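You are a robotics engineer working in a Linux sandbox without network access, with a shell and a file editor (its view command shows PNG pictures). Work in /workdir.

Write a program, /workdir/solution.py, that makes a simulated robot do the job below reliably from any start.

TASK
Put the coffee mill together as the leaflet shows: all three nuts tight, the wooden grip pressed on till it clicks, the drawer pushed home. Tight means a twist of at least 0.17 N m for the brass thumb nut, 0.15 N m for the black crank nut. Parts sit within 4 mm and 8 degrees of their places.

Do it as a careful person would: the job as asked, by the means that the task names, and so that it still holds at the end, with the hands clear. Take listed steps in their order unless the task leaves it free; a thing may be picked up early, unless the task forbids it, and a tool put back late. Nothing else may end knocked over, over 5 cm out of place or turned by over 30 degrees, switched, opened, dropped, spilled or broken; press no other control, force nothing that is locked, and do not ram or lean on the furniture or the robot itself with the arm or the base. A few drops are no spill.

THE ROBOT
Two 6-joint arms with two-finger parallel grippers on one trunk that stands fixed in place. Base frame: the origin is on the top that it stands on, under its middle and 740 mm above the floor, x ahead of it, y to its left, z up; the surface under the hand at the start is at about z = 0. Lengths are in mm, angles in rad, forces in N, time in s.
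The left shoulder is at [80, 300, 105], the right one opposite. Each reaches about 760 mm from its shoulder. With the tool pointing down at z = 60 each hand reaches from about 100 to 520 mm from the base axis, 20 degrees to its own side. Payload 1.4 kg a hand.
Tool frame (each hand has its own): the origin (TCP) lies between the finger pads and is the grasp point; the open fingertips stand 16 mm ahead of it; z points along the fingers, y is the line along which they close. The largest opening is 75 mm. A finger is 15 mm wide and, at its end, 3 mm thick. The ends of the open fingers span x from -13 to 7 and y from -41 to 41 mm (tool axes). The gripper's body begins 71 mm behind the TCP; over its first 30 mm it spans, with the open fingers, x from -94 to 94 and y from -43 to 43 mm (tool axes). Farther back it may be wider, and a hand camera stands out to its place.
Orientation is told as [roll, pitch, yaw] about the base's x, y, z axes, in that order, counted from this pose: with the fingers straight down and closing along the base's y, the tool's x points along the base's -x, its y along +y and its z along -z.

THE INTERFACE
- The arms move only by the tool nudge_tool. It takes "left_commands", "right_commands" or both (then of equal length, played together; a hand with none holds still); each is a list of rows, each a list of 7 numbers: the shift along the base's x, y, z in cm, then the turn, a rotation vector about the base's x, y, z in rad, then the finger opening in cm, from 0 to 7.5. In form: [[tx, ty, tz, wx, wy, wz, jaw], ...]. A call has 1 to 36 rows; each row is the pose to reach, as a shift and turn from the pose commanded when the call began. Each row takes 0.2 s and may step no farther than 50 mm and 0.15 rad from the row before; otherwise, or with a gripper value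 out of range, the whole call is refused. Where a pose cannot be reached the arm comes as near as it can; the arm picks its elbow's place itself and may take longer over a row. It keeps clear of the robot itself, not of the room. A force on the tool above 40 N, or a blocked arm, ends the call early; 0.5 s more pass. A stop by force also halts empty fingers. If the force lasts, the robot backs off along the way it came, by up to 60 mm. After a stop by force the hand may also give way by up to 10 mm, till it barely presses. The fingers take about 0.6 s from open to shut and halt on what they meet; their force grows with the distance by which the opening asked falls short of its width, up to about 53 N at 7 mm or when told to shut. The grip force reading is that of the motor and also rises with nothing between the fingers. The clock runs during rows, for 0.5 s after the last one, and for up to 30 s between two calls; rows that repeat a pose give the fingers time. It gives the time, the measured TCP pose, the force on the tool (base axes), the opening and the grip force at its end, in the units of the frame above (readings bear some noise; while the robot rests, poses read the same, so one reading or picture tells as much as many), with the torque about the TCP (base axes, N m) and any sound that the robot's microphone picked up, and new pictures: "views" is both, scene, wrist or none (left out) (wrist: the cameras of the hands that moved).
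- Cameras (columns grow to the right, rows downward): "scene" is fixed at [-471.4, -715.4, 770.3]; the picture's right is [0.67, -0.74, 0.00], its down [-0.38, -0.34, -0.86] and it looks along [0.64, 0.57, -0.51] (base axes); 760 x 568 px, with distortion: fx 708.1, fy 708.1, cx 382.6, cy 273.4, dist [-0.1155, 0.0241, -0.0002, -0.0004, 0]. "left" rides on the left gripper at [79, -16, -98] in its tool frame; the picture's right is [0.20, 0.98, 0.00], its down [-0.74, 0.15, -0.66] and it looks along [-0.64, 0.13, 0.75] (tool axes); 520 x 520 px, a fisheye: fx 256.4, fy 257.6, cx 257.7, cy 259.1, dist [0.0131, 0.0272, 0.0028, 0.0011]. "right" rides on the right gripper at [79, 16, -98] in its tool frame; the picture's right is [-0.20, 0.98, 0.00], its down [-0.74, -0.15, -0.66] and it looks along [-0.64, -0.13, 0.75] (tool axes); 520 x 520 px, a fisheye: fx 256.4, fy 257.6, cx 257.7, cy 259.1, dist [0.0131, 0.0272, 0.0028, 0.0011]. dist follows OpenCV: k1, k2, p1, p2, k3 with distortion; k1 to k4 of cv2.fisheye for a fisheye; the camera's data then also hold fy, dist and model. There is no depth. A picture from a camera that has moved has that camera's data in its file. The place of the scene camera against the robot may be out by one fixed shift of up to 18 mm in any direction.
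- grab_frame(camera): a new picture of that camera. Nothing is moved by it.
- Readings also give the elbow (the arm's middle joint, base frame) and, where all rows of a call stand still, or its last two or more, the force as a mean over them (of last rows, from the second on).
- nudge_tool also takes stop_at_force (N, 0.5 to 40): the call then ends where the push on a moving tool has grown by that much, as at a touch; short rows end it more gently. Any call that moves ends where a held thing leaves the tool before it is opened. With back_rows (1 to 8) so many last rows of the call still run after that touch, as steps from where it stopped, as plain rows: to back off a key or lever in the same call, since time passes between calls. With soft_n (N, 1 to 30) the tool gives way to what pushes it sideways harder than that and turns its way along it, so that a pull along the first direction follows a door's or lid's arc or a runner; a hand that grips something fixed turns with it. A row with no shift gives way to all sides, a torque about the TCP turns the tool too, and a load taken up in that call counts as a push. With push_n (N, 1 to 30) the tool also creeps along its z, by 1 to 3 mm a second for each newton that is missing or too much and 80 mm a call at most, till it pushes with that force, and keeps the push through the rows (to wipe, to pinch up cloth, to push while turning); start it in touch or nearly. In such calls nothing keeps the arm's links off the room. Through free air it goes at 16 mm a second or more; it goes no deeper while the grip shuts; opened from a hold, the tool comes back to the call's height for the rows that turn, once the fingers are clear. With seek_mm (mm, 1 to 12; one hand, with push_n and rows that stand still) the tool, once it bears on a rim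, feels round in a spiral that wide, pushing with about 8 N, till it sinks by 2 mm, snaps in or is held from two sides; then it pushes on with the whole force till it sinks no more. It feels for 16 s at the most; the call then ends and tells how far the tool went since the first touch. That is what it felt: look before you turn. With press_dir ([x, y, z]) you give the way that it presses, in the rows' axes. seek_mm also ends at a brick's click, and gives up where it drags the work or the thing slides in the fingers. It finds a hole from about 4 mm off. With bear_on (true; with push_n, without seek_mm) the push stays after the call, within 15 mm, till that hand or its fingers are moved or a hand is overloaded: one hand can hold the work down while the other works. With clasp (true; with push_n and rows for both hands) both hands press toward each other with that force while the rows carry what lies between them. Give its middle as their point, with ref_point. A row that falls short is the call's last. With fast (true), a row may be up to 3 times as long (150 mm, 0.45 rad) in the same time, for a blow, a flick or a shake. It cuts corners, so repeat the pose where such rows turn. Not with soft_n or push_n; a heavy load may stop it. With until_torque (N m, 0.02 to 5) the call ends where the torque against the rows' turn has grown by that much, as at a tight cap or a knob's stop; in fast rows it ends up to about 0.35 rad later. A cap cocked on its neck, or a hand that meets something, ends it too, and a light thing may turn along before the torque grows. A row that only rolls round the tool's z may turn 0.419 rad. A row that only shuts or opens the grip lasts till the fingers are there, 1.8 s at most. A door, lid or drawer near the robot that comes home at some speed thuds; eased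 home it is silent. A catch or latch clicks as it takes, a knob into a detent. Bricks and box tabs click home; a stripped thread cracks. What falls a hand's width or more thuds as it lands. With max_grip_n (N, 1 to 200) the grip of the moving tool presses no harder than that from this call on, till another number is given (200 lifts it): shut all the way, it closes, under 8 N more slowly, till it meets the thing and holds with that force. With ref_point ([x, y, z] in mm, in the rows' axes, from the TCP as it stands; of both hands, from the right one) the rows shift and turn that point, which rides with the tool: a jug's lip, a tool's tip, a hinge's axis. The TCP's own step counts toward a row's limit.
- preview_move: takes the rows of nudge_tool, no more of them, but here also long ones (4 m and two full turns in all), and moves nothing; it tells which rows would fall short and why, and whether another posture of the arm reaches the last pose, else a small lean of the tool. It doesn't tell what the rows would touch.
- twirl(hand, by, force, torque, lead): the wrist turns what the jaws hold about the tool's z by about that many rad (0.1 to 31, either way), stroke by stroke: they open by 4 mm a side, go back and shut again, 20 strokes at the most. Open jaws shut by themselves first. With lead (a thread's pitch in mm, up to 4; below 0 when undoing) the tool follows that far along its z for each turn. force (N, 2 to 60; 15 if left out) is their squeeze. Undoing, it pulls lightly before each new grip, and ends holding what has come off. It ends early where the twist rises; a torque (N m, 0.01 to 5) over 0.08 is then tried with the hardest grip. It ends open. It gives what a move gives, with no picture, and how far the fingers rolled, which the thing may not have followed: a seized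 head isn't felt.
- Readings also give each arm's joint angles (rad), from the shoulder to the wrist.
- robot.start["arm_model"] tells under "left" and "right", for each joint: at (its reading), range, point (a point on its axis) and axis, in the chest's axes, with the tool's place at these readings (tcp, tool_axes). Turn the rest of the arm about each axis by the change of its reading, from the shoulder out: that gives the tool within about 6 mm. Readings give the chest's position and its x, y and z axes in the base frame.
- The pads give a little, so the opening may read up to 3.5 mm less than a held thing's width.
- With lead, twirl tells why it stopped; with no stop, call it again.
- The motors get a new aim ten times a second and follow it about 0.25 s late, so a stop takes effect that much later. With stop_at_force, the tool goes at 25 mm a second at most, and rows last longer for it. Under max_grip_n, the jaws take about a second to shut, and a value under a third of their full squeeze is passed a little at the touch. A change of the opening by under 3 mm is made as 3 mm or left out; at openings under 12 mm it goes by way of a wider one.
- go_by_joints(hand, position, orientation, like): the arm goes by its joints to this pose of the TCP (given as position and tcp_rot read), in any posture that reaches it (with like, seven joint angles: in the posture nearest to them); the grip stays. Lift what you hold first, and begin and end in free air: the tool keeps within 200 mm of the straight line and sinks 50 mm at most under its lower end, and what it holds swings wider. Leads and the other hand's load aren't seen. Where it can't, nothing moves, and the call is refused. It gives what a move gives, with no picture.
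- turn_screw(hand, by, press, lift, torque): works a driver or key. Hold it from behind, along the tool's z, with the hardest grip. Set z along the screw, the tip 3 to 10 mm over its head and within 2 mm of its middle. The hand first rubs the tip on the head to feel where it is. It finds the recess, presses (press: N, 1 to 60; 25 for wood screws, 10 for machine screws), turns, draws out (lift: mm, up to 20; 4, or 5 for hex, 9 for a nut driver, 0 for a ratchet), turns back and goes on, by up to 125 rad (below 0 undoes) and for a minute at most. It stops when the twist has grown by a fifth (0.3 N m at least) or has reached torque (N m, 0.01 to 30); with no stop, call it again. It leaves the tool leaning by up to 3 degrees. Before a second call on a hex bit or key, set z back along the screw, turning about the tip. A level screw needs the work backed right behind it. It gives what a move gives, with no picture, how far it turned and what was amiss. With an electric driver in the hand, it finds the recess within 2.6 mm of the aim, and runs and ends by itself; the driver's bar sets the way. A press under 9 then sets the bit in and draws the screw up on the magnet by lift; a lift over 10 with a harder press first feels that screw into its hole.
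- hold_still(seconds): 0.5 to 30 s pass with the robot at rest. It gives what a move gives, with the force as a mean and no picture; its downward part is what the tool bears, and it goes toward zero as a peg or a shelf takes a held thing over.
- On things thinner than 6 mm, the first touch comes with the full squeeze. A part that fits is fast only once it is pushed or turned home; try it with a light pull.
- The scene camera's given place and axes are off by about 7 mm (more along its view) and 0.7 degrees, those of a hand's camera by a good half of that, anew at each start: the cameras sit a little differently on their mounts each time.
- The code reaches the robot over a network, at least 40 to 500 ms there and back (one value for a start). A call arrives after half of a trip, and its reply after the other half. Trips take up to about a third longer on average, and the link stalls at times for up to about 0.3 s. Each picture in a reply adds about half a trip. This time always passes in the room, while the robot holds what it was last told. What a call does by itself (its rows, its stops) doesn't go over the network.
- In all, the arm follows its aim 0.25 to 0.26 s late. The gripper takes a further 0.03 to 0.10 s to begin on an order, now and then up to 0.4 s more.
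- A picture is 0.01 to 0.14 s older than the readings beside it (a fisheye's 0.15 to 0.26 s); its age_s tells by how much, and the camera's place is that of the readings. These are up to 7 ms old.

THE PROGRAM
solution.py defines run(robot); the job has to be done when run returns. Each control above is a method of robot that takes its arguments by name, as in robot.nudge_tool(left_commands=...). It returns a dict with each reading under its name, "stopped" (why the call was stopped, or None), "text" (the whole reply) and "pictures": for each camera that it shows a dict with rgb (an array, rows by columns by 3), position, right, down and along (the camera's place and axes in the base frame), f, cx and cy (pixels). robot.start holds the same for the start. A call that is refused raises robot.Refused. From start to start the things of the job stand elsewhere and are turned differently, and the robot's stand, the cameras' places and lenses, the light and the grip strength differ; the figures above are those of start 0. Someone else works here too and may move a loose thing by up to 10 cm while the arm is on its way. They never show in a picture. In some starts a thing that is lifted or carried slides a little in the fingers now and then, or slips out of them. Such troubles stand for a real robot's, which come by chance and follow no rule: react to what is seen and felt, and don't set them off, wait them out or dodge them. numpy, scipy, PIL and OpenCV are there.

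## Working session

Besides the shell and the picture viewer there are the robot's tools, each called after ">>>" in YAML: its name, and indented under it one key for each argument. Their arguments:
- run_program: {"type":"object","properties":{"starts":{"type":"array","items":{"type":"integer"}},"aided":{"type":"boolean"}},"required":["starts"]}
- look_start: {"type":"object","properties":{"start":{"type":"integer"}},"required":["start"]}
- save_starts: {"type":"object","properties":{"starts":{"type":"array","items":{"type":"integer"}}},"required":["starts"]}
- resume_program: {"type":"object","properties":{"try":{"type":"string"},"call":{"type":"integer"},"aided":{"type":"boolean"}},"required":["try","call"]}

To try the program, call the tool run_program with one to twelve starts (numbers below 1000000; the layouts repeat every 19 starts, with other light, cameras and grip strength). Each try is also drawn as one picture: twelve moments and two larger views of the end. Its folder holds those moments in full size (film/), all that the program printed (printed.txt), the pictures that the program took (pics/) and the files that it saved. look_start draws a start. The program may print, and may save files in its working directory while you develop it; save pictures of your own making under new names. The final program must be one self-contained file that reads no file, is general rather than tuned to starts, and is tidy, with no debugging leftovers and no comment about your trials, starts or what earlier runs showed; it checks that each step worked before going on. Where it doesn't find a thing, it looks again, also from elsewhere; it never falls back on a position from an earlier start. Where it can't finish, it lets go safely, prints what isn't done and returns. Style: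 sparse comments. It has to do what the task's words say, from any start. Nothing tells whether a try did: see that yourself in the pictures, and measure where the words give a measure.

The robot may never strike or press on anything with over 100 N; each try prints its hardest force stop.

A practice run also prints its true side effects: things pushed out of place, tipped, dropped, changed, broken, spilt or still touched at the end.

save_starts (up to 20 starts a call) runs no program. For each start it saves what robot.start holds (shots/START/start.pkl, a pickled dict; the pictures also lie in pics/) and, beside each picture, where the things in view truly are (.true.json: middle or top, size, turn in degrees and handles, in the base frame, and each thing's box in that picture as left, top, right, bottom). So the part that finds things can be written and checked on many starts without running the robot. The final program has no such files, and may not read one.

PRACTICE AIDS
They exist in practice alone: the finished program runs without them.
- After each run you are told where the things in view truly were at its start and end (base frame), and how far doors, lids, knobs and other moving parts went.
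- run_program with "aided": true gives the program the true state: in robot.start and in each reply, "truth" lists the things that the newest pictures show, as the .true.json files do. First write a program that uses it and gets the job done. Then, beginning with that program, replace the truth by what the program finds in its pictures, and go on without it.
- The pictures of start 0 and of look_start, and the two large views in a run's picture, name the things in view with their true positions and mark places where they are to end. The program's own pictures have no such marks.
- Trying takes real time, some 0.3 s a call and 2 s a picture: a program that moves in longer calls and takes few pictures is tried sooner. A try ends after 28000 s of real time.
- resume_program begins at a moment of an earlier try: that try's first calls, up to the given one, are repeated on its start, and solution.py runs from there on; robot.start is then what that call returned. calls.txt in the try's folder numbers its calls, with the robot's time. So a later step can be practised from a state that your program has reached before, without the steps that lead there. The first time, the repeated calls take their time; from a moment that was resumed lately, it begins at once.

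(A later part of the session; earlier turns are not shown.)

```bash
cd /workdir/dev; cat job.py
```

```text
PITCH = 1.0
MILL_GYRATION = 60.0
LET_GO_EARLY = ('bush', 'washer', 'grip', 'drawer')
HOLD_FAST = ('nut', 'cap', 'grip')
SEATED = vec(0.7, 0.7, 4, 0.05, 0.05, 0.05)
ASIDE = np.array([np.zeros(3)] * 3 + [rz(2.4 * k)[:, 0] * (0.6 + 0.11 * k) for k in range(15)])
DRAWER_ASIDE = [(0, 0.8), (0, -0.6), (0, 2), (1.6, 0.5), (-1.6, 0.5), (0, -2), (3, 0), (-3, 0)]


class Job(Handler):
    watched = False
    clicked = False
    doubts = 0
    again = 0

    def park(self, arm):
        self.watched = False
        super().park(arm)

    def seat(self, name):
        T = pose(p=UP * SEATS[kind(name)].height)
        if name == 'grip':
            return self.world.things['crank'] @ shifted(T, (CRANK_ARM, 0, 0))
        if name == 'drawer':
            T = shifted(T, (0, -58.2, 0))
        if name == 'hopper':
            T = T @ pose(rz(np.pi / 4))
        if kind(name) == 'nut':
            T = shifted(T, STUDS[int(name[3]) - 1])
        return self.world.things['body'] @ T

    def axes(self, name):
        """Two directions across a part's way onto its seat, and the one in which its height is counted."""
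        return self.world.things['body'][:3, :3] @ rx(np.pi / 2) if name == 'drawer' else np.eye(3)

    def play(self, name):
        return {name: np.kron(np.eye(2), self.axes(name)) * SEATED}

    def offset(self, arm):
        """Where the held part is, counted from its seat."""
        return (arm.part[:3, 3] - self.seat(arm.held)[:3, 3]) @ self.axes(arm.held)

    def height(self, arm):
        return self.offset(arm)[2]

    def has_way(self, name, way):
        others = Obstacles(self.scene(name, 'body')[1:])
        return all(others.clearance(carry(shifted(self.seat(name), way * share), load_balls(name))) > 0 for share in (0.5, 0.75, 1))

    def planner(self, name, turns=(0,), extra=lambda arm, T, grasp, obstacles: 0):
        """A function that plans the carry of a part from a start to its seat."""
        sort, (_, way, _, short) = kind(name), SEATS[kind(name)]
        lowest, out = short * (name in LET_GO_EARLY), self.axes(name)[:, 2]

        def plan(start, arms=self.arms, choices=grasps(sort)):
            obstacles = Obstacles(self.scene(name))
            goals = [shifted(self.seat(name) @ pose(rz(turn)), out * lowest) for turn in turns]
            if name == 'drawer' and not self.has_way(name, out * (way + 12)):
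                return None

            def cost(arm, T, grasp):
                place = place_cost(arm, T, grasp.width, obstacles, out * (way + 14 - lowest))
                return place and total([place, extra(arm, T, grasp, obstacles)])

            return plan_carry(arms, sort, start, choices, lambda g: [T for goal in goals for T in spun(sort, goal, g.pose)], cost, obstacles)

        return plan

    def bring(self, name, **choice):
        """Fetches a part to just above its seat. Returns the arm, and the hand's pose for each height above it."""
        _, way, _, short = SEATS[kind(name)]
        lowest, out = short * (name in LET_GO_EARLY), self.axes(name)[:, 2]
        plan = self.fetch(name, self.planner(name, **choice))
        arm, spin = plan.arm, pose(rz(heading_of(inv(self.seat(name)) @ plan.place @ inv(plan.grasp.pose))))

        def aim(height):
            level = pose(arm.anchor[:3, :3], arm.anchor[:3, :3] @ arm.grasp[:3, :3].T @ arm.grasp[:3, 3])
            return shifted(self.seat(name) @ spin @ (arm.grasp if LOOKS[kind(name)][2] else level), out * height)

        score = self.go_to_mill(arm, shifted(aim(way + 14), 25 * UP * (name == 'drawer')))
        point = self.seat(name)[:3, 3] + UP * (25 if name == 'drawer' else way + 6)
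        self.watched = name != 'washer' and self.watch(arm, [arm.tool, aim(way / 2), aim(lowest)], point)
        if self.watched:
            self.cross_check(arm)
        self.check_hold(arm, score)
        return arm, aim

    def check_hold(self, arm, score):
        """Gives up a hold, twice in a step at most, if the part is not seen to sit in the fingers as it should."""
        if (score[arm.held] or 1) < 0.28 and self.doubts < 2:
            score = self.observe(arm, False, True).score
            if (score[arm.held] or 1) < 0.28:
                self.doubts += 1
                raise Trouble(f'the {LABELS[kind(arm.held)]} sits badly in the fingers')

    def measure(self, arm, search=False, check=False):
        anchor = arm.anchor
        score = self.observe(arm, False, search).score
        if self.watched and (check or arm.anchor is not anchor):
            self.cross_check(arm)
        self.check_hold(arm, score)
        #D note('   at', self.offset(arm), np.degrees(tilt_of(arm.part)), arm.get('contact_force'), [t[:4] for t in truth(self, TRUE[kind(arm.held)]) if t[0][2] > 60 or arm.held == 'drawer'])
        return self.offset(arm)

    def sink(self, arm, gate, floor):
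        """Lowers the held part for as long as it follows, in short steps near the gate."""
        height = self.height(arm)
        while height > floor + 1:
            step = min(height - floor, 3.5 if height > gate - 4.5 else 12)
            stop = arm.slide(shifted(arm.tool, -step * UP), 2, push=TOUCH, stop_at_force=13)
            before, height = height, self.height(arm)
            #D note('   sink', before, height, stop and 'STOP')
            if stop or before - height < 0.36 * step:
                break

    def pass_gate(self, arm, aim, gate):
        """Lowers the held part past a height at which it may be held up, trying again a little to the side if it is."""
        sort, off, bias, entered = kind(arm.held), self.offset(arm), np.zeros(3), False
        _, way, gates, end = SEATS[sort]
        last, thread, blocked = gate == gates[-1], sort in ('nut', 'cap'), 0
        floor = end - 0.7 if last else gate - 5.5
        proof = (gate - end) / 2 if gate - end < 5 else min(0.62 * (gate - end), 4.5 if last else 3.2)
        lean = np.zeros(3) if last else self.world.things['spindle'][:3, 2] * [1, 1, 0]
        centre = lean * (gate + 66) * (1 if np.linalg.norm(lean) > 0.03 else 0.3)
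        unsure = unit((arm.part[:3, 3] - apply(arm.tool, arm.mount[:3, 3])) * [1, 1, 0]) * (not self.watched)
        for misses, aside in enumerate(centre + ASIDE + np.outer(ASIDE @ unsure, unsure)):
            through = gate - max(proof - 0.15 * misses * (end == 0), 1.2)
            astray = gate == gates[0] and np.hypot(*(off - aside)[:2]) > 9.5
            if off[2] < through and (np.hypot(*off[:2]) < (6 if sort in LET_GO_EARLY else 3.5) if last else not astray):
                return
            if astray and off[2] < way:
                arm.line(shifted(arm.tool, (way + 8 - off[2]) * UP), 5)
                arm.line(shifted(aim(way + 8), aside), 5, look=True)
                off = self.measure(arm, True, True)
            if off[2] > gate + 11:
                arm.slide(shifted(aim(gate + 5), aside), 4, look=True, push=TOUCH, stop_at_force=13)
                off = self.measure(arm)
                if off[2] > gate + 11:
                    arm.line(shifted(arm.tool, 4 * UP), 4, look=True)
                    off, blocked = self.measure(arm, True, True), blocked + 1
                    if blocked > 4:
                        break
                    continue
            entered = through <= off[2] < gate - 1.3 and not entered
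            if entered:
                aside, via, goal = centre, [], max(off[2] - 3.5, floor)
            else:
                high, goal = max(off[2], gate + 3), gate - 2.5 - min(0.3 * misses, SHAPES[sort].radius / 20, 2)
                via = [shifted(arm.tool, (high - off[2]) * UP), *(shifted(aim(height), aside - bias) for height in (high, gate + 2))]
            arm.slide(shifted(aim(goal), aside - bias), 2, via, push=TOUCH, stop_at_force=13)
            #D note('   push on' if entered else '   peck', gate, (aside - bias)[:2], self.offset(arm), arm.reply['stopped'] and 'STOP')
            if self.height(arm) < (off[2] - 1.2 if entered else gate - 0.5):
                self.sink(arm, gate, floor)
            off = self.offset(arm)
            if last or off[2] >= through:
                off = self.measure(arm, off[2] >= through, thread or misses % 3 == 2)
                #D off[2] < through or note('   HELD UP')
            error = (off - aside) * [1, 1, 0]
            bias = np.clip(bias + 0.5 * error * (np.linalg.norm(error) > 2), -2.5, 2.5)
        raise Trouble(f'the {LABELS[sort]} does not go down')

    def insert(self, arm, aim):
        for gate in SEATS[kind(arm.held)].gates:
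            self.pass_gate(arm, aim, gate)

    def mark(self, name, T, height=0.0):
        """Notes that a part sits at a height above its seat, turned like T."""
        seat = self.seat(name)
        self.world.mark_fitted(name, shifted(seat @ pose(rz(heading_of(inv(seat) @ T))), self.axes(name)[:, 2] * height))

    def let_go(self, arm, height=0.0):
        name, T = arm.held, arm.part
        arm.release(4)
        self.leave(arm, name, T, height)

    def leave(self, arm, name, T, height=0.0):
        """Lifts the open hand off a part, and checks that the part sits at that height."""
        self.mark(name, T, height)
        arm.line(shifted(arm.tool, UP * 30), 7, look=True)
        if not self.is_on(name, height, self.observe(arm, False, **self.play(name))):
            raise Trouble(f'the {LABELS[kind(name)]} does not sit in its place')

    def is_on(self, name, height=0.0, sight=None):
        """Whether a part that was let go on its seat is seen there, from one side or another.

        If not, it counts as loose, unless it may hold so fast that the mill would come up with it."""
        world, views, near = self.world, [], self.nearest(self.seat(name)[:3, 3])
        if name not in world.fitted:
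            return False
        for arm in (near, near, self.other(near)):
            sight = sight or self.look_at(arm, middle(name, world.things[name]), views, **self.play(name))
            T = world.things[name]
            off = change(self.seat(name), T)[:3] @ self.axes(name) - height * UP
            #D note('check', name, sight.score[name], off, np.degrees(tilt_of(T)), [t[:4] for t in truth(self, TRUE[kind(name)]) if t[0][2] > 60 or name == 'drawer'])
            self.mark(name, T, height)
            seen = (sight.score[name] or 0) > 0.28 and (name != 'washer' or colour_fit(name, [sight.view], T) > 0.15)
            if seen and np.hypot(*off[:2]) < 3 and -height - 3.5 < off[2] < 3.5 and tilt_of(T) < 0.13:
                return True
            views.append(sight.view)
            sight = None
        guesses = [shifted(world.things[name], (up - height) * UP) for up in range(0, SEATS[kind(name)].way + 3, 3)]
        merit, T = best_guess(views, kind(name), guesses, [1.5, 1.5, 1.5, 0.06, 0.06, 0.06])
        if kind(name) not in HOLD_FAST or merit < 3 or not self.is_down(name, T, 1.5):
            del world.fitted[name]
            if merit > 5:
                world.things[name] = T
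                world.perched.add(name)
        return False

    def is_loose(self, name, height=0.0):
        return not self.is_on(name, height) and name not in self.world.fitted

    def is_down(self, name, T, depth):
        """Whether a part at T has gone that deep onto its seat."""
        *aside, height = change(self.seat(name), T)[:3] @ self.axes(name)
        return np.hypot(*aside) < 8 and height < SEATS[kind(name)].gates[0] - depth

    def find_spindle(self):
        """Looks from two sides, or from more if it hardly shows, how the spindle leans."""
        seat, views = self.world.things['spindle'], []
        top, near = apply(seat, (0, 0, 80)), self.nearest(seat[:3, 3])

        def alike(eye):
            return sum(8 * (unit((eye - top)[:2]) @ unit((view.C[:3, 3] - top)[:2])) ** 2 for view in views[-1:])

        leans = (0.045,) if 'hopper' in self.world.fitted else (0.05, 0.1)
        guesses = [seat] + [seat @ pose(rot(rz(way * np.pi / 5)[:, 0] * lean)) for lean in leans for way in range(10)]
        for _ in range(2):
            for arm in (near, self.other(near)):
                views.append(self.look_at(arm, top, views, alike).view)
            merit, T = best_guess(views, 'spindle', guesses, [0.4, 0.4, 0.5, 0.02, 0.02, 0.3])
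            if merit > 0.6:
                break
        self.world.mark_fitted('spindle', T)
        #D note('spindle top', self.world.things['spindle'][:2, 2] * 110, [t[:4] for t in truth(self, 'burr spindle') + truth(self, 'mill body')]); show(views[-1], {'spindle': self.world.things['spindle']}, 'find')

    def put_on(self, name):
        if self.is_loose(name):
            if name in ('hopper', 'bush'):
                self.mark('spindle', self.world.things['spindle'])
                if name == 'hopper' or self.again:
                    self.find_spindle()
            arm, aim = self.bring(name)
            self.insert(arm, aim)
            if name == 'bush':
                self.mark('spindle', self.world.things['spindle'])
            self.let_go(arm)

    def start_nut(self, name):
        """Sets a nut on its thread and gives it a first turn."""
        short = SEATS[kind(name)].short

        def stroke(arm, T, grasp, obstacles):
            angle = abs(grasp.tilt) <= 50 and span(arm, shifted(T, short * UP), self.seat(name)[:3, 3], grasp.width, obstacles, -2.4)
            return 5 / angle if angle > 0.95 else None

        arm, aim = self.bring(name, extra=stroke)
        self.insert(arm, aim)
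        self.use(arm)
        centre = self.seat(name)[:3, 3]
        angle = span(arm, aim(short), centre, arm.gap, self.obstacles(arm), -2.4)
        arm.swing(centre, -angle, 0.5, push=-2 * UP, until_torque=0.2)
        #D note('   first stroke', angle, arm.reply['stopped'], arm.part[:3, 3] - centre, arm.get('contact_force'))
        self.let_go(arm, short)

    def tighten(self, name, torque, plan):
        """Screws a nut down stroke by stroke, till two firm strokes in a row have met the torque.

        A light hold may slip unfelt round a nut that is down, so from there on every third stroke is firm."""
        arm, width, stroke, world = plan.arm, plan.grasp.width, plan.cost, self.world
        hold = inv(self.seat(name)) @ plan.place
        arm.jaw = opened(width)
        self.go_to_mill(arm, shifted(plan.place, 35 * UP), **{name: SEATED})
        height = np.clip(world.things[name][2, 3] - self.seat(name)[2, 3], 0, 7)
        arm.line(shifted(self.seat(name) @ hold, (height + 10) * UP), look=True)
        self.observe(arm, False, **{name: SEATED * 0.5})
        centre, start, firm, met = self.seat(name)[:3, 3], self.seat(name) @ hold, False, 0

        def pull():
            across = unit(arm.tool[:3, 1] * [1, 1, 0])
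            return across * (across @ ((arm.tool @ inv(plan.grasp.pose))[:3, 3] - centre))

        #D note('tighten', name, arm.side, stroke, plan.grasp.tilt, height)
        arm.line(shifted(start, height * UP), 4)
        for count in range(int(56 / stroke) + 8):
            arm.settle(shifted(start, height * UP), 2.0, 1)
< truncated lines 287-432 >
...pan(arm, T, centre, width, obstacles, angle)
            self.use(arm).jaw = width + 20
            self.go_to_mill(arm, shifted(T, 40 * UP))
            arm.line(world.things['crank'] @ hold, 5)
            arm.set_jaw(0, 12)
            start = arm.tool
            arm.swing(self.seat('crank')[:3, 3], turn, step=0.07, stop_at_force=20)
            world.turn_crank(heading_of(arm.tool @ inv(start)))
            arm.set_jaw(width + 14)
            arm.line(shifted(arm.tool, 40 * UP), 7, look=True)
            self.observe(arm, False)
        raise Trouble('the crank could not be turned')

    def point_crank(self):
        self.find_crank()
        self.turn_crank(heading_of(self.world.things['body']))

    def press_on_grip(self):
        """Drops the grip onto the crank's pin, takes it from above and presses till it clicks."""
        self.find_crank()
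        if self.is_loose('grip', 1):
            self.clicked = False
            arm, aim = self.bring('grip')
            self.insert(arm, aim)
            self.let_go(arm, 2)
            #D checkpoint(self, 'gripon')
        if self.clicked:
            return
        seat, obstacles = self.seat('grip'), Obstacles(self.scene('grip'))

        def cost(option):
            arm, grasp, T = option
            place = place_cost(arm, T, opened(grasp.width), obstacles, 45 * UP)
            return place and place + 10 * np.sum(give(arm.side, arm.solve(T), -100 * UP) ** 2)

        _, best = cheapest([(arm, grasp, T) for arm in self.arms for grasp in grasps('grip', range(5, 45, 5), (4,))
                            for T in spun('grip', seat, grasp.pose)], cost)
        if best is None:
            self.point_crank()
            raise Trouble('no hand can press the grip')
        arm, grasp, T = best
        self.use(arm).jaw = opened(grasp.width)
        self.go_to_mill(arm, shifted(T, 45 * UP))
        arm.line(shifted(self.seat('grip') @ inv(seat) @ T, 3 * UP), 5)
        arm.sounds.clear()
        arm.set_jaw(0, 60)
        start = arm.q
        for force in (6, 11, 15, 18, 22, 26, 30):
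            arm.follow([start] * 3, push=-force * UP)
            #D note('press', force, change(arm.real(start), arm.tool), arm.get('contact_force'), arm.sounds[-1], arm.gap)
            if any('snap' in sound or 'click' in sound for sound in arm.sounds):
                self.clicked = True
                arm.release(7)
                return self.leave(arm, 'grip', seat)
        raise Trouble('the grip did not click')

    def start_drawer(self):
        """Rests the drawer's back on the ledge of the opening, and slides it half way in."""
        _, gate, _, short = SEATS['drawer']
        arm, aim = self.bring('drawer')

        def at(out, aside, up):
            return shifted(aim(out), self.axes('drawer') @ vec(aside, up, 0))

        for aside, up in DRAWER_ASIDE:
            for out, hover in ((9, 6), (6, 3), (4.5, 1.5), (3.5, 0.8), (3, 0.4), (2.5, 0)):
                arm.line(at(gate + out, aside, up + hover), 4, look=True)
                self.measure(arm, check=out == 4.5)
                back = apply(inv(self.seat('drawer')) @ arm.part, (0, gate, 0))
                #D note('   back', back)
                if hover < 2 and abs(back[0] - aside) < 0.7:
                    break
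            for out in (gate - 11, gate - 27, short):
                arm.slide(at(out, aside * (out > gate - 12), up), 3, look=True, push=TOUCH, stop_at_force=13)
                if self.measure(arm)[2] > out + 8:
                    #D note('   HELD UP')
                    break
            if self.height(arm) < short + 14:
                self.mark('drawer', arm.part, self.height(arm))
                arm.release(4)
                return arm.line(shifted(arm.tool, UP * 35), 7)
            arm.line(shifted(arm.tool, self.axes('drawer')[:, 2] * (gate + 6 - self.height(arm))), 4)
        raise Trouble('the drawer does not go into its opening')

    def find_drawer(self):
        """Looks how far the drawer stands out of the mill. If it is not seen there time and again, it counts as loose."""
        world, views, mill = self.world, [], self.world.things['body']
        point = apply(mill, (0, -80, 35))
        near = self.nearest(point)
        for arm in (near, self.other(near), near):
            views.append(self.look_at(arm, point, views, lambda eye: 12 * abs(facing(mill, eye) - 0.45)).view)
            seat, out = self.seat('drawer'), self.axes('drawer')[:, 2]
            merit, T = best_guess(views[-1:], 'drawer', [shifted(seat, out * far) for far in range(0, 80, 4)], [1.5, 1.5, 1.5, 0.04, 0.04, 0.02])
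            #D note('   drawer', merit, change(seat, T)[:3] @ self.axes('drawer'), [t[:4] for t in truth(self, 'drawer') + truth(self, 'body')]); show(views[-1], {'body': world.things['body'], 'drawer': T}, 'find')
            if merit > 1.5:
                if change(seat, T)[:3] @ out < 10:
                    guesses = [shifted(seat, out * far) for far in range(0, 10, 3)]
                    knob = best_guess(views[-1:], 'knob', guesses, np.r_[1 + np.abs(out), 0.01, 0.01, 0.01])
                    #D note('   knob', knob[0], change(seat, knob[1])[:3] @ self.axes('drawer'))
                    T = knob[1] if knob[0] > 1 else T
                far = max(change(seat, T)[:3] @ out, 0)
                self.mark('drawer', T, far)
                return far
        self.doubts += 1
        if self.doubts > 2:
            del world.fitted['drawer']
        raise Trouble('the drawer was not seen in the mill')

    def plan_push(self, points, out, way, obstacles, pushed):
        """The best hand, and its pose with the fingertips on one of the points of an upright face at the end of a push."""
        balls, pushed = hand_balls(0) - [2.5, 0, 12, 0], Obstacles(placed(pushed, pose(p=-2 * out)))

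        def touching(R, point):
            P = balls[:, :3] @ R.T
            depth = (balls[:, 3] - P @ out)[P[:, 2] < 26 + balls[:, 3] / 2].max()
            return pose(R, point - R @ vec(2.5, 0, 12) + out * depth)

        def cost(option):
            arm, T = option
            if margin(arm.solve(T)) > 0 and pushed.clearance(carry(T, hand_balls(0))) > 0:
                stages = (0 * way, way / 2, way + 14 * out, way + 14 * out + 35 * UP)
                return total([2 + 2 * T[:3, 2] @ out, *(strain(arm, shifted(T, by), [0], obstacles, 3) for by in stages)])

        frames = [rz(np.arctan2(out[1], out[0]) + yaw) @ ry(-tilt) @ rx(lean) @ DOWN for yaw in np.arange(24) * np.pi / 12
                  for tilt in (0, 0.3, 0.5, 0.7, 0.9) for lean in np.linspace(-0.6, 0.6, 7)]
        poses = [touching(R, point) for R in frames for point in points if R[:, 2] @ out < 0.1]
        return cheapest([(arm, T) for arm in self.arms for T in poses], cost)[1]

    def push(self, arm, T, out, way, forces):
        """Comes down before a face that stands some way out, and pushes it till the hand is at T. Returns the share left."""
        #D note('push', arm.side, np.degrees(np.arccos(-T[2, 2])), T[:3, 2] @ out, way)
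        self.use(arm).jaw = 0
        self.go_to_mill(arm, shifted(T, way + 14 * out + 35 * UP))
        arm.line(shifted(T, way + 14 * out), 7)
        for force in forces:
            arm.slide(T, 3, push=-force * out, stop_at_force=force + 13)
            left = change(T, arm.tool)[:3] @ out
            #D note('   pushed', force, change(T, arm.tool), arm.get('contact_force'), arm.sounds[-1], arm.reply['stopped'])
            if left < 2:
                break
        arm.line(shifted(arm.tool, 12 * out), 5)
        arm.line(shifted(arm.tool, 35 * UP))
        return np.clip(left / max(way @ out, 1), 0, 1)

    def push_drawer(self, far, force):
        """Pushes the drawer in with shut fingertips beside its knob, part of the way first if no hand has room for more."""
        out = self.axes('drawer')[:, 2]
        for left in (0, far / 2):
            goal, way = shifted(self.seat('drawer'), left * out), (far - left) * out
            best = self.plan_push(apply(goal, [(x, -6, 23) for x in (-25, 25)]), out, way, Obstacles(self.scene('drawer')),
                                  placed(BULK['drawer'] + [block(-13, 13, -27, -7, 9, 35)], goal))
            if best:
                return self.mark('drawer', goal, left + (far - left) * self.push(*best, out, way, [force]))
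        raise Trouble("no hand can reach the drawer's front")

    def drawer_has_room(self, T, slack):
        """Whether the drawer could be brought to the mill if that stood at T, or a little off it."""
        world, mill = self.world, self.world.things['body']

        def works(way):
            world.put_mill(T @ pose(p=slack * vec(*way, 0)))
            found = self.planner('drawer')(None)
            world.put_mill(mill)
            return found

        return all(map(works, ((0, -1), (1, 0), (-1, 0), (0, 0))))

    def make_room(self):
        """Pushes the mill a little way, or round a little, so that the drawer has a way into it. Returns whether it did."""
        world, mill = self.world, self.world.things['body']
        fixed, obstacles = Obstacles(world.fixed()[1:]), Obstacles(self.scene('body'))
        for far, slack in ((14, 4), (21, 4), (29, 4), (38, 4), (12, 0), (20, 0), (28, 0), (38, 0)):
            for face in (mill @ pose(rz(k * np.pi / 2)) for k in range(4)):
                for aside in (0, -42, 42)[int(face[:3, 1] @ mill[:3, 1] > 0.5):]:
                    share = far / (MILL_GYRATION ** 2 + aside ** 2)
                    step = np.r_[face[:3, 1] * share * MILL_GYRATION ** 2, 0, 0, share * aside]
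                    T = moved(mill, step)
                    goal, (off, angle) = T @ inv(mill) @ face, apart(T, world.home)
                    if off > 40 or angle > 0.4 or fixed.clearance(carry(T, load_balls('body'))) < 2:
                        continue
                    first, last = (apply(U, (aside, -57.2, 32)) for U in (face, goal))
                    best = self.drawer_has_room(moved(mill, 0.85 * step), slack) and self.plan_push(
                        [last], -goal[:3, 1], first - last, obstacles, placed(BULK['body'], T))
                    if best:
                        #D note('make room', far, aside, step)
                        left = self.push(*best, -goal[:3, 1], first - last, range(6, 22, 2))
                        world.put_mill(moved(mill, step * (1 - left)))
                        self.back_off(best[0])
                        self.locate_mill(0.45)
                        return True
        return False

    def close_drawer(self):
        if 'drawer' not in self.world.fitted:
            for slack in (2.5, 2, 1):
                if self.drawer_has_room(self.world.things['body'], slack) or not self.make_room():
                    break
            self.start_drawer()
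            #D checkpoint(self, 'drawerin')
        far = self.find_drawer()
        for force in (3.5, 4.5, 5.5, 6.5):
            self.push_drawer(far, force)
            before, far = far, self.find_drawer()
            if far < 1.5 or far < 5.5 and before - far < 1 and force > 5:
                return
        raise Trouble('the drawer does not go home')

    def back_off(self, arm):
        """Takes the hand, and what it holds, straight out of where it was working."""
        if arm.held:
            far, axes = SEATS[kind(arm.held)].way + 14 - self.height(arm), self.axes(arm.held)
            if 0 < far < 125 and np.hypot(*(change(self.seat(arm.held), arm.part)[:3] @ axes)[:2]) < 15:
                arm.slide(shifted(arm.tool, far * axes[:, 2]), 5, stop_at_force=20)
        elif arm.jaw < 1:
            arm.release(7)
        obstacles = self.obstacles(arm)
        if arm.clearance(arm.q, obstacles) < 12:
            ways = [arm.solve(shifted(backed(arm.tool, back), up * UP)) for back, up in ((0, 35), (20, 20), (35, 0), (0, 15))]
            ways = [q for q in ways if margin(q) > 0]
            if ways:
                arm.slide(arm.real(max(ways, key=lambda q: min(arm.clearance(q, obstacles), 12))), 6, stop_at_force=20)

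    def withdraw(self):
        """Leaves both hands empty and out of the way."""
        for arm in self.arms:
            try:
                self.back_off(arm)
            except Trouble:
                pass
            for name, T in arm.lost.items():
                if self.is_down(name, T, 3):
                    self.mark(name, T, change(self.seat(name), T)[:3] @ self.axes(name)[:, 2] * (name == 'drawer'))
                else:
                    self.world.things[name] = shifted(T, (self.world.support(T[:3, 3]) - T[2, 3]) * UP)
            arm.lost.clear()
        for arm in self.arms:
            if arm.held:
                self.lay_aside(arm)
        for arm in self.arms:
            self.park(arm)

    def attempt(self, *steps, tries=8):
        """Runs a step, starting it afresh after a trouble. Returns the last trouble if it never works."""
        self.doubts = 0
        for again in range(tries):
            self.again = again
            for arm in self.arms * (again % 4 == 0):
                arm.barred, arm.caution = [], 0
            try:
                if again:
                    self.withdraw()
                    if self.world:
                        self.locate_mill()
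                return steps[0](*steps[1:]) and None
            except Exception as error:
                trouble = error
                #D if not isinstance(error, Trouble) or len(_troubles) > 6: raise
                #D note('TROUBLE', error if isinstance(error, Trouble) else traceback.format_exc()); checkpoint(self, 'trouble'); _troubles.append('%d %s' % (_calls[0], str(error)[:60]))
        return trouble


def run(robot):
    job = Job(robot)
    #D job = resumed(job)
    steps = [('finding the parts', job.survey),
             *((LABELS[name], job.put_on, name) for name in ('ring', 'spindle', 'hopper')),
             ('first thumb nut', job.screw_on_nut, 'nut1'), ('second thumb nut', job.screw_on_nut, 'nut2'),
             *((LABELS[name], job.put_on, name) for name in ('bush', 'cover')),
             ('crank', job.put_on_crank), ('washer', job.put_on, 'washer'), ('crank nut', job.screw_on_cap),
             ('wooden grip', job.press_on_grip), ('turning the crank aside', job.point_crank), ('drawer', job.close_drawer),
             ('pointing the crank', job.point_crank)]
    for k, (label, *step) in enumerate(steps):
        #D if k < getattr(job, 'step', 0): continue
        #D job.step = k; note('=====', k, label); checkpoint(job, 'step%d' % k)
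        trouble = job.attempt(*step)
        if trouble and k < len(steps) - 4:
            print(f'Stopped because {trouble}. Not done:', ', '.join(step[0] for step in steps[k:]))
            break
        if trouble:
            print(f'Not done, because {trouble}:', label)
    try:
        job.withdraw()
    except Trouble as trouble:
        print('The hands could not be cleared away:', trouble)
```

>>> resume_program:
  try: "053_start178"
  call: 627
  aided: true

```text
start 178: the program ran to its end; ended at 2690 s after 187 calls; force stops 0; side effects: none; picture: runs/054_start178/film.png
truly, at the start (base frame, mm): coffee mill body middle [310.0, 170.0, 49.0], turned -90.0 degrees; ring burr middle [295.0, 276.0, 15.0], turned 8.0 degrees; burr spindle middle [280.0, 395.0, 64.0], turned -90.0 degrees; copper hopper middle [426.0, 363.0, 34.0], turned -86.0 degrees; hopper cover middle [327.0, -10.0, 15.0], turned -90.0 degrees; mill crank middle [390.0, -77.0, 23.0], turned -90.0 degrees; brass washer middle [330.0, -145.0, 18.0], turned -90.0 degrees; grounds drawer middle [304.0, 472.0, 31.0], turned -90.0 degrees; brass thumb nut middle [256.0, -96.0, 18.0], turned -160.0 degrees; brass thumb nut middle [268.0, 6.0, 18.0], turned -83.0 degrees; black crank nut middle [243.0, 69.0, 12.0], turned -166.0 degrees; wooden crank grip middle [265.0, -150.0, 26.0], turned -90.0 degrees; table football ball middle [487.0, -219.0, 22.0], turned 125.0 degrees; small ball dish middle [487.0, -219.0, 10.0], turned -55.0 degrees; burr board middle [330.0, 400.0, 17.0], turned -90.0 degrees; coffee mill leaflet middle [598.0, 166.0, 133.0], turned -86.0 degrees
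truly, at the end (base frame, mm): coffee mill body middle [310.0, 170.0, 49.0], turned -90.0 degrees; copper hopper middle [310.0, 171.0, 110.0], turned -44.0 degrees; spindle bush middle [310.0, 170.0, 135.0], turned -74.0 degrees; hopper cover middle [310.0, 171.0, 143.0], turned -71.0 degrees; mill crank middle [310.0, 127.0, 164.0], turned -90.0 degrees; brass washer middle [310.0, 169.0, 163.0], turned -30.0 degrees; grounds drawer middle [286.0, 169.0, 35.0], turned -90.0 degrees; brass thumb nut middle [263.0, 217.0, 98.0], turned -101.0 degrees; black crank nut middle [310.0, 169.0, 177.0], turned 132.0 degrees; wooden crank grip middle [310.0, 84.0, 178.0], turned 8.0 degrees; burr board middle [330.0, 400.0, 17.0], turned -90.0 degrees; red-striped towel middle [396.0, 621.0, 20.0], its own corners [[491.0, 698.0, 2.0], [424.0, 613.0, 1.0], [333.0, 543.0, 1.0], [349.0, 730.0, 1.0]], 24% lying open; teal t-shirt middle [157.0, -810.0, 32.0], its own corners (two of the hem, then the upper outer ends) [[-6.0, -788.0, 10.0], [54.0, -775.0, 58.0], [122.0, -748.0, 64.0], [56.0, -736.0, 29.0]], the middle of its top edge [142.0, -720.0, 60.0], 18% lying open; table football ball middle [487.0, -219.0, 22.0], turned 125.0 degrees; small ball dish middle [487.0, -219.0, 10.0], turned -55.0 degrees
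814 calls; ['748 the drawer slipped out of the fingers']
```

```bash
cd /workdir/dev; sed -n 285,435p job.py
```

```text
        for count in range(int(56 / stroke) + 8):
            arm.settle(shifted(start, height * UP), 2.0, 1)
            arm.set_jaw(0, 60 if firm else 15)
            if abs(arm.gap - width) > 4:
                raise Trouble(f'the fingers missed the {LABELS[kind(name)]}')
            aside = pull()
            if firm:
                stop = arm.swing(centre + aside, -min(stroke, 1.1), step=0.028, until_torque=torque - 0.03 * min(self.again, 2))
            else:
                stop = arm.swing(centre + aside, -stroke, stroke / 2 / np.pi * PITCH + 0.6, until_torque=0.14)
            aside = 0.4 * (aside + pull()) * (not stop)
            centre, start = centre + aside, shifted(start, aside)
            angle = wrap(heading_of(start @ inv(arm.tool)) - stroke / 2) + stroke / 2
            #D note('   turn', count, firm, stop and stop[:60], angle, (arm.tool @ inv(plan.grasp.pose))[:3, 3] - centre, arm.get('contact_force'), arm.get('torque')[2], arm.gap, (centre - self.seat(name)[:3, 3])[:2])
            arm.set_jaw(opened(width))
            met = met + 1 if firm and stop and 'torque' in stop else 0
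            if met == 2:
                return self.leave(arm, name, self.seat(name))
            #D if stop: arm.snap(); note('   true', [t[:4] for t in truth(self, TRUE[kind(name)]) + truth(self, 'mill crank') if t[0][2] > 60])
            height = max(height - angle / 2 / np.pi * PITCH, 0)
            firm = bool(stop) or height == 0 and count % 3 == 0
            arm.trace([turned(shifted(start, height * UP), -a, centre) for a in np.linspace(angle, 0, int(abs(angle) / 0.11) + 2)[1:]])
        raise Trouble(f'the {LABELS[kind(name)]} does not come tight')

    def screw_on_nut(self, name):
        if self.is_loose(name, 3):
            self.start_nut(name)
        plan = plan_strokes(self.arms, 'nut', self.seat(name), Obstacles(self.scene(name)))
        if plan.cost < 0.5:
            raise Trouble('no hand can turn the thumb nut')
        self.use(plan.arm)
        self.tighten(name, 0.3, plan)

    def far_side(self):
        """The heading from the spindle toward the shoulder that is farther from it."""
        centre = self.seat('crank')[:3, 3]
        x, y, _ = shoulder(self.other(self.nearest(centre)).side) - centre
        return np.arctan2(y, x + 130)

    def put_on_crank(self):
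        """Rests the crank on the spindle's square, and turns it till it drops on."""
        if self.is_on('crank'):
            return
        centre, quarter = self.seat('crank')[:3, 3], 1.75

        def swing(arm, T, grasp, obstacles):
            if span(arm, shifted(T, 3 * UP), centre, grasp.width, obstacles, -quarter) == quarter:
                return 3 * wrap(heading_of(T @ inv(grasp.pose)) - quarter - self.far_side()) ** 2

        arm, aim = self.bring('crank', turns=np.arange(24) * np.pi / 12, extra=swing)
        self.insert(arm, aim)
        for angles in ([-quarter], [quarter, -quarter]):
            for angle in angles:
                self.use(arm).swing(self.seat('crank')[:3, 3], angle, step=0.05, push_n=4, press_dir=[0, 0, -1])
                #D note('   swung', self.height(arm))
            arm.play([vec(0, 0, 1.5, 0, 0, 0)])
            self.sink(arm, 10, -0.7)
            if self.measure(arm)[2] < 5:
                return self.let_go(arm)
            arm.line(shifted(arm.tool, 11 * UP - self.offset(arm)), 3)
        raise Trouble("the crank does not drop onto the spindle's square")

    def find_crank(self):
        """Looks which way the crank points."""
        world, centre, views = self.world, self.seat('crank')[:3, 3], []
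        near = self.nearest(centre)
        for arm in (near, self.other(near), near):
            views.append(self.look_at(arm, centre + 10 * UP, views, far=200).view)
            world.turn_crank(0)
            crank = world.things['crank']
            guesses = [turned(crank, angle, centre) for angle in np.arange(0, 2 * np.pi, 0.1)]
            merit, T = best_guess(views[-1:], 'crank', guesses, [0.7, 0.7, 0.7, 0.04, 0.04, 0.06])
            if merit > 1.2:
                return world.turn_crank(heading_of(T @ inv(crank)))
        raise Trouble('the crank was not seen on the spindle')

    def fork(self, arm, crank, obstacles):
        """The best pose for open fingers on both sides of the crank's end."""
        def cost(option):
            T, price = option
            return total([price, *(strain(arm, backed(T, by), [30], obstacles, 1.5) for by in (0, 45))])

        frames = [(hand_frame(np.pi + yaw, tilt), 3 * yaw ** 2 + 3 * (tilt - 1.2) ** 2)
                  for yaw in (0, -0.3, 0.3, -0.55, 0.55) for tilt in (0.7, 0.95, 1.2, 1.45)]
        _, best = cheapest([(backed(crank @ pose(R, (CRANK_ARM, 0, 11)), 2), price) for R, price in frames], cost)
        return best and best[0]

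    def plan_cap(self):
        plans = []
        for arm in self.arms:
            T = self.fork(arm, self.world.things['crank'], Obstacles(self.scene()))
            if T is not None:
                obstacles = Obstacles(self.scene('cap') + arm.bulk(arm.solve(T), 30))
                plans.append((plan_strokes([self.other(arm)], 'cap', self.seat('cap'), obstacles), arm, T))
        return max((p for p in plans if p[0].cost > 1.3), key=lambda p: p[0].cost, default=None)

    def screw_on_cap(self):
        world = self.world
        if self.is_loose('cap', 2.5):
            self.start_nut('cap')
        self.find_crank()
        found = self.plan_cap()
        if found is None:
            self.turn_crank(self.far_side())
            found = self.plan_cap()
        if found is None:
            raise Trouble('no hand can hold the crank while the other turns its nut')
        plan, helper, T = found
        fork = inv(world.things['crank']) @ T
        self.use(helper).jaw = 56
        self.go_to_mill(helper, backed(T, 45))
        helper.line(backed(world.things['crank'] @ fork, 25), look=True)
        self.observe(helper, False)
        helper.line(world.things['crank'] @ fork, 4)
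        helper.set_jaw(0, 10)
        #D note('fork', helper.gap)
        if helper.gap < 4:
            raise Trouble("the fingers missed the crank's end")
        helper.set_jaw(helper.gap + 4)
        self.tighten('cap', 0.28, plan)
        self.park(plan.arm)
        helper.set_jaw(44)
        helper.line(backed(helper.tool, 45))

    def turn_crank(self, heading):
        """Takes the crank by its end and turns it, in as many goes as it takes."""
        world = self.world
        for _ in range(6):
            crank, centre = world.things['crank'], self.seat('crank')[:3, 3]
            angle = wrap(heading - heading_of(crank))
            #D note('turn crank', np.degrees(angle))
            if abs(angle) < 0.05:
                return
            name = 'grip' if 'grip' in world.fitted else 'crank'
            point, width = ((CRANK_ARM, 0, 35), 28.8) if name == 'grip' else ((CRANK_ARM, 0, 20), 7.9)
            obstacles = Obstacles(self.scene('crank', 'grip'))

            def cost(option):
                arm, T = option
                place = place_cost(arm, T, opened(width), obstacles, 40 * UP)
                return place and place + 12 * (abs(angle) - span(arm, T, centre, width, obstacles, angle))

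            poses = [backed(crank @ pose(hand_frame(yaw, tilt), point), 11) for yaw in np.arange(18) * np.pi / 9 for tilt in (0.3, 0.55, 0.8, 1.05)]
            _, best = cheapest([(arm, T) for arm in self.arms for T in poses], cost)
            if best is None:
                break
            arm, T = best
            hold, turn = inv(crank) @ T, np.sign(angle) * span(arm, T, centre, width, obstacles, angle)
            self.use(arm).jaw = width + 20
            self.go_to_mill(arm, shifted(T, 40 * UP))
            arm.line(world.things['crank'] @ hold, 5)
```

```bash
cd /workdir/dev; ./lg 054_start178 170 | head -120
```

```text
[627] ===== 10 crank nut
[627] ---- checkpoint step10
[629] check cap 0.58 [-1.14 -0.82 -3.17] 2.32 [([308 170 177] [165 189] 130 1)]
[630] guesses crank [4.89 4.87 4.85][82.3 14.4 5.8]
[632] at mill 0.55
[635] fork 16.70
[637] at mill 0.61
[638] tighten cap left 1.40 15 6.29
[641] turn 0 False None 1.36 [-0.55 5.51 6.85] [-2.90 0.70 0] 0.18 25.70 [0.05 0.56]
[677] turn 9 False stop4: the torque grew by the amount 0.19 [-3.79 -1.19 3.5 ] [3.40 -0.50 4.20] -0.15 26.50 [0.13 2.09]
[679] true [([309 170 177] [165 189] 122 1) ([276 143 164] [149 179] -140 1)]
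[687] turn 11 False stop8: the torque grew by the amount 0.65 [-3.88 1.59 4.01] [1.80 -0.20 3.40] -0.15 26.20 [-0.2 2.1]
[689] true [([309 170 177] [165 189] 79 1) ([276 144 164] [149 179] -143 1)]
[692] turn 12 True stop9: the torque grew by the amount 0.14 [-1.71 -1.25 3.89] [-0.20 -0.80 0.20] 0.01 25.90 [-0.2 2.1]
[694] true [([309 170 177] [165 189] 72 1) ([273 149 164] [149 179] -150 1)]
[697] turn 13 True stop7: the torque grew by the amount 0.11 [-2.74 -0.48 4.3 ] [-0.70 0.60 -0.20] 0.06 25.70 [-0.2 2.1]
[699] check cap 0.56 [-0.97 -0.71 -0.93] 1.09 [([309 170 177] [165 189] 68 1)]
[702] ===== 11 wooden grip
[702] ---- checkpoint step11
[704] guesses crank [5.36 5.35 1.71][-11.1 -22.9 -24.1]
[706] locate grip [(0 0.68 3.05 3.05) (78 0.34 1.08 1.08) (54 0.33 0.65 0.65)] [([265 -150 26] [8 44] -90 0)]
[706] plan grip right 1.88 30.19 30.89 [-2.17 0. 27.36]
[710] gripped grip 26.70 28.80 [-0.97 -0.19 -1.65][-0.2 0.1 -0.2]
[710] in hand [-0.87 -0.01 -2.76][-0.4 -0.1 -0.8] -0.33
[712] at mill 0.59
[713] watch left [-60.26 200.58 -52.46] [ 0.54 0.76 -0.36]
[713] cross [0.59 0.67] [ 0.18 0.01 -0.38][ 0.1 -0.3 -0.3] -0.41
[714] at [-0.06 3.79 22.03] 3.62 [-2.30 -5.40 -3.70] [([232 136 199] [180 218] -55 4)]
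[715] peck 17 [0. 0.] [-0.58 -0.15 13.68] None
[716] sink 13.68 8.21 None
[717] at [-0.08 -0.79 7.85] 0.90 [2 4.70 2.80] [([233 133 185] [167 203] -54 1)]
[720] check grip 0.64 [-0.56 -0.65 -1.15] 0.47 [([232 132 179] [161 197] -52 1)]
[720] ---- checkpoint gripon
[722] at mill 0.72
[725] press 6 [-0.72 1.2 -1.86][ 0.2 0.2 -0. ] [-1.70 0.10 3.70] 26.70
[726] press 11 [-2.74 0.78 -3.14][ 0.7 0.8 -0. ] [0.90 0 8.30] 26.70
[727] press 15 [-2.77 1.87 -3.71][ 0.8 1. -0.1] [-0.10 -0.50 12] 26.70
[728] press 18 [-3.58 4.12 -4.91][ 1.3 1.3 -0. ] [-0.20 -0.50 14.20] snap 26.70
[731] check grip 0.70 [-0.51 0.32 0.61] 0.98 [([230 136 177] [159 196] -55 1)]
[731] ===== 12 turning the crank aside
[731] ---- checkpoint step12
[732] guesses crank [ 3.63 3.61 -0.06][-17.4 -24.9 -32.6]
[732] turn crank 66.08
[734] at mill 0.61
[739] turn crank -0.04
[739] ===== 13 drawer
[739] ---- checkpoint step13
[741] locate drawer [(0 0.61 7 7)] [([304 472 31] [8 54] -90 0)]
[741] plan drawer left 4.63 29.76 30 [ 0.7 -1.45 43.21]
[745] gripped drawer 11.30 11.30 [-0.2 0.76 0.45][0.2 0.2 0.1]
[745] in hand [-0.07 0.1 0.85][-0.6 -0.4 0.8] 0.35
[748] ---- checkpoint trouble
[752] locate drawer [(0 0.60 7.03 7.03)] [([160 89 23] [0 46] -125 0)]
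[752] plan drawer left 2.29 0.19 0 [-1. -1.45 43. ]
[756] gripped drawer 11.10 11.30 [-0.45 -0.97 0.19][-0.2 -0.1 0.3]
[756] in hand [ 0.61 -0.35 0.53][ 0.5 -0.2 0.3] 0.34
[758] at mill 0.57
[759] at [ -2.92 6.64 104.59] 0.21 [-0.10 0.20 0.30] [([182 172 42] [18 66] -88 1)]
[759] back [ -4.63 -10.11 6.36]
[760] at [ -2.21 2.18 100.91] 0.42 [-0.40 0.60 -1.30] [([185 172 38] [14 63] -88 1)]
[760] back [-3.92 -6.43 2.78]
[761] at [-1.31 2.65 98.92] 0.16 [-1.30 1.70 -2.40] [([187 171 38] [14 62] -89 1)]
[761] back [-1.75 -4.42 2.61]
[762] at [-1.72 0.18 97.32] 0.32 [-1.30 1.70 -2.10] [([188 171 36] [12 60] -89 1)]
[762] back [-1.75 -2.82 0.34]
[763] at [-1.66 1.98 97.04] 0.10 [-2.10 0.90 -1.80] [([188 171 38] [15 62] -89 1)]
[763] back [-2.32 -2.54 1.89]
[764] at [-1.97 1.53 97.51] 0.49 [0.80 -1.20 -0.20] [([188 172 36] [13 60] -88 1)]
[764] back [-3.19 -3.02 0.75]
[765] at [-1.13 0.41 93.98] 1.41 [-6.50 2.70 5.10] [([192 172 36] [12 59] -87 1)]
[765] HELD UP
[767] at [ -1.51 4.89 102.9 ] 0.79 [0.40 1.10 -3] [([183 172 40] [17 63] -89 0)]
[767] back [-2.36 -8.41 3.63]
[768] at [ -1.3 1.49 101.2 ] 0.25 [0 -0.30 0.40] [([185 170 37] [13 61] -89 1)]
[768] back [-1.97 -6.71 1.26]
[769] at [ 0.5 -0.11 98.71] 0.32 [0.90 -2 -0.40] [([188 169 36] [12 60] -89 1)]
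[769] back [ 0. -4.21 0.28]
[770] at [ 1.62 -0.11 93.87] 1.34 [-9.60 -1.60 6.90] [([192 169 35] [12 59] -87 0)]
[770] HELD UP
[772] at [ -2.55 7.72 101.23] 0.45 [-0.80 2.10 -2.10] [([184 172 44] [21 67] -88 1)]
[772] back [-4.12 -6.74 6.99]
[773] at [ -1.35 6. 100.41] 0.31 [0.90 -1.10 0.60] [([186 170 42] [18 65] -89 1)]
[773] back [-2.35 -5.91 5.73]
[774] at [-1.17 3.18 99.19] 0.10 [0 -3 0.30] [([187 171 39] [15 63] -88 1)]
[774] back [-2.55 -4.7 3.29]
[775] at [-0.22 3.32 98.6 ] 0.28 [-0.90 -0.60 -0.60] [([188 170 39] [15 63] -89 1)]
[775] back [-0.83 -4.1 3.22]
[776] at [-1.54 1.19 95.83] 0.37 [-1.30 0 0.80] [([190 171 37] [13 62] -89 1)]
[776] back [-1.97 -1.33 1.69]
[777] at [-1.67 2.33 96.36] 0.17 [-1.60 0.30 -2] [([189 172 38] [14 62] -89 1)]
[777] back [-2.82 -1.87 2.08]
[778] at [-1.64 1.93 94.49] 2.23 [-7.90 0.50 3.20] [([192 172 37] [12 61] -87 1)]
[778] HELD UP
[780] at [ -1.06 6.71 102.94] 0.29 [1.40 0.30 -2] [([183 171 43] [18 67] -89 1)]
[780] back [-1.72 -8.44 7.18]
[781] at [ -0.2 3.68 101.26] 0.28 [0.10 0.10 0.30] [([185 170 39] [15 64] -88 1)]
[781] back [-1.79 -6.77 4.06]
[782] at [-1.03 0.58 97.91] 0.11 [-0.70 -0.40 1.30] [([188 170 36] [12 60] -89 1)]
[782] back [-1.94 -3.42 0.64]
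[783] at [-0.73 0.06 98.25] 0.43 [-0.20 1.30 -2] [([188 170 35] [11 59] -89 1)]
[783] back [-1.34 -3.75 -0.52]
[784] at [ 1.5 1.07 97.8 ] 0.10 [0.20 0.40 -1] [([188 168 37] [13 61] -89 1)]
[784] back [ 1.45 -3.31 0.9 ]
[785] at [ 1.79 2.27 95.87] 2.20 [-8.50 0.40 2.50] [([191 168 37] [12 61] -89 1)]
[785] HELD UP
[787] at [ -3.66 6.1 101.84] 0.32 [0.40 -1.10 0.10] [([184 174 42] [18 66] -88 1)]
[787] back [-5.02 -7.35 5.7 ]
[788] at [ -3.72 4.36 101.6 ] 0.08 [-0.10 1.10 0.80] [([185 173 40] [16 64] -89 1)]
[788] back [-4.89 -7.11 4.43]
[789] at [-1.46 1.73 99.6 ] 0.06 [-0.90 -0.40 1.30] [([186 171 37] [13 61] -89 1)]
[789] back [-2.07 -5.1 1.83]
[790] at [-0.55 0.81 94.14] 1.78 [-8.30 -1.30 4.10] [([192 171 36] [12 60] -87 1)]
[790] HELD UP
[792] at [ -2.3 3.37 102.36] 0.39 [0.80 -1.50 -0.10] [([184 172 39] [15 63] -88 1)]
[792] back [-3.28 -7.87 2.86]
[793] at [-2.53 0.15 99.7 ] 0.53 [1.30 -1.50 -0.20] [([186 172 36] [12 61] -88 1)]
[793] back [-3.73 -5.21 0.74]
[794] at [ 0.3 -0.69 97.36] 0.45 [-1.50 -1 -0.90] [([189 169 35] [11 60] -89 1)]
[794] back [-0.03 -2.87 0.03]
[795] at [ 0.58 -1.76 83.28] 0.36 [-2.70 0.60 4] [([203 169 34] [10 58] -89 1)]
```

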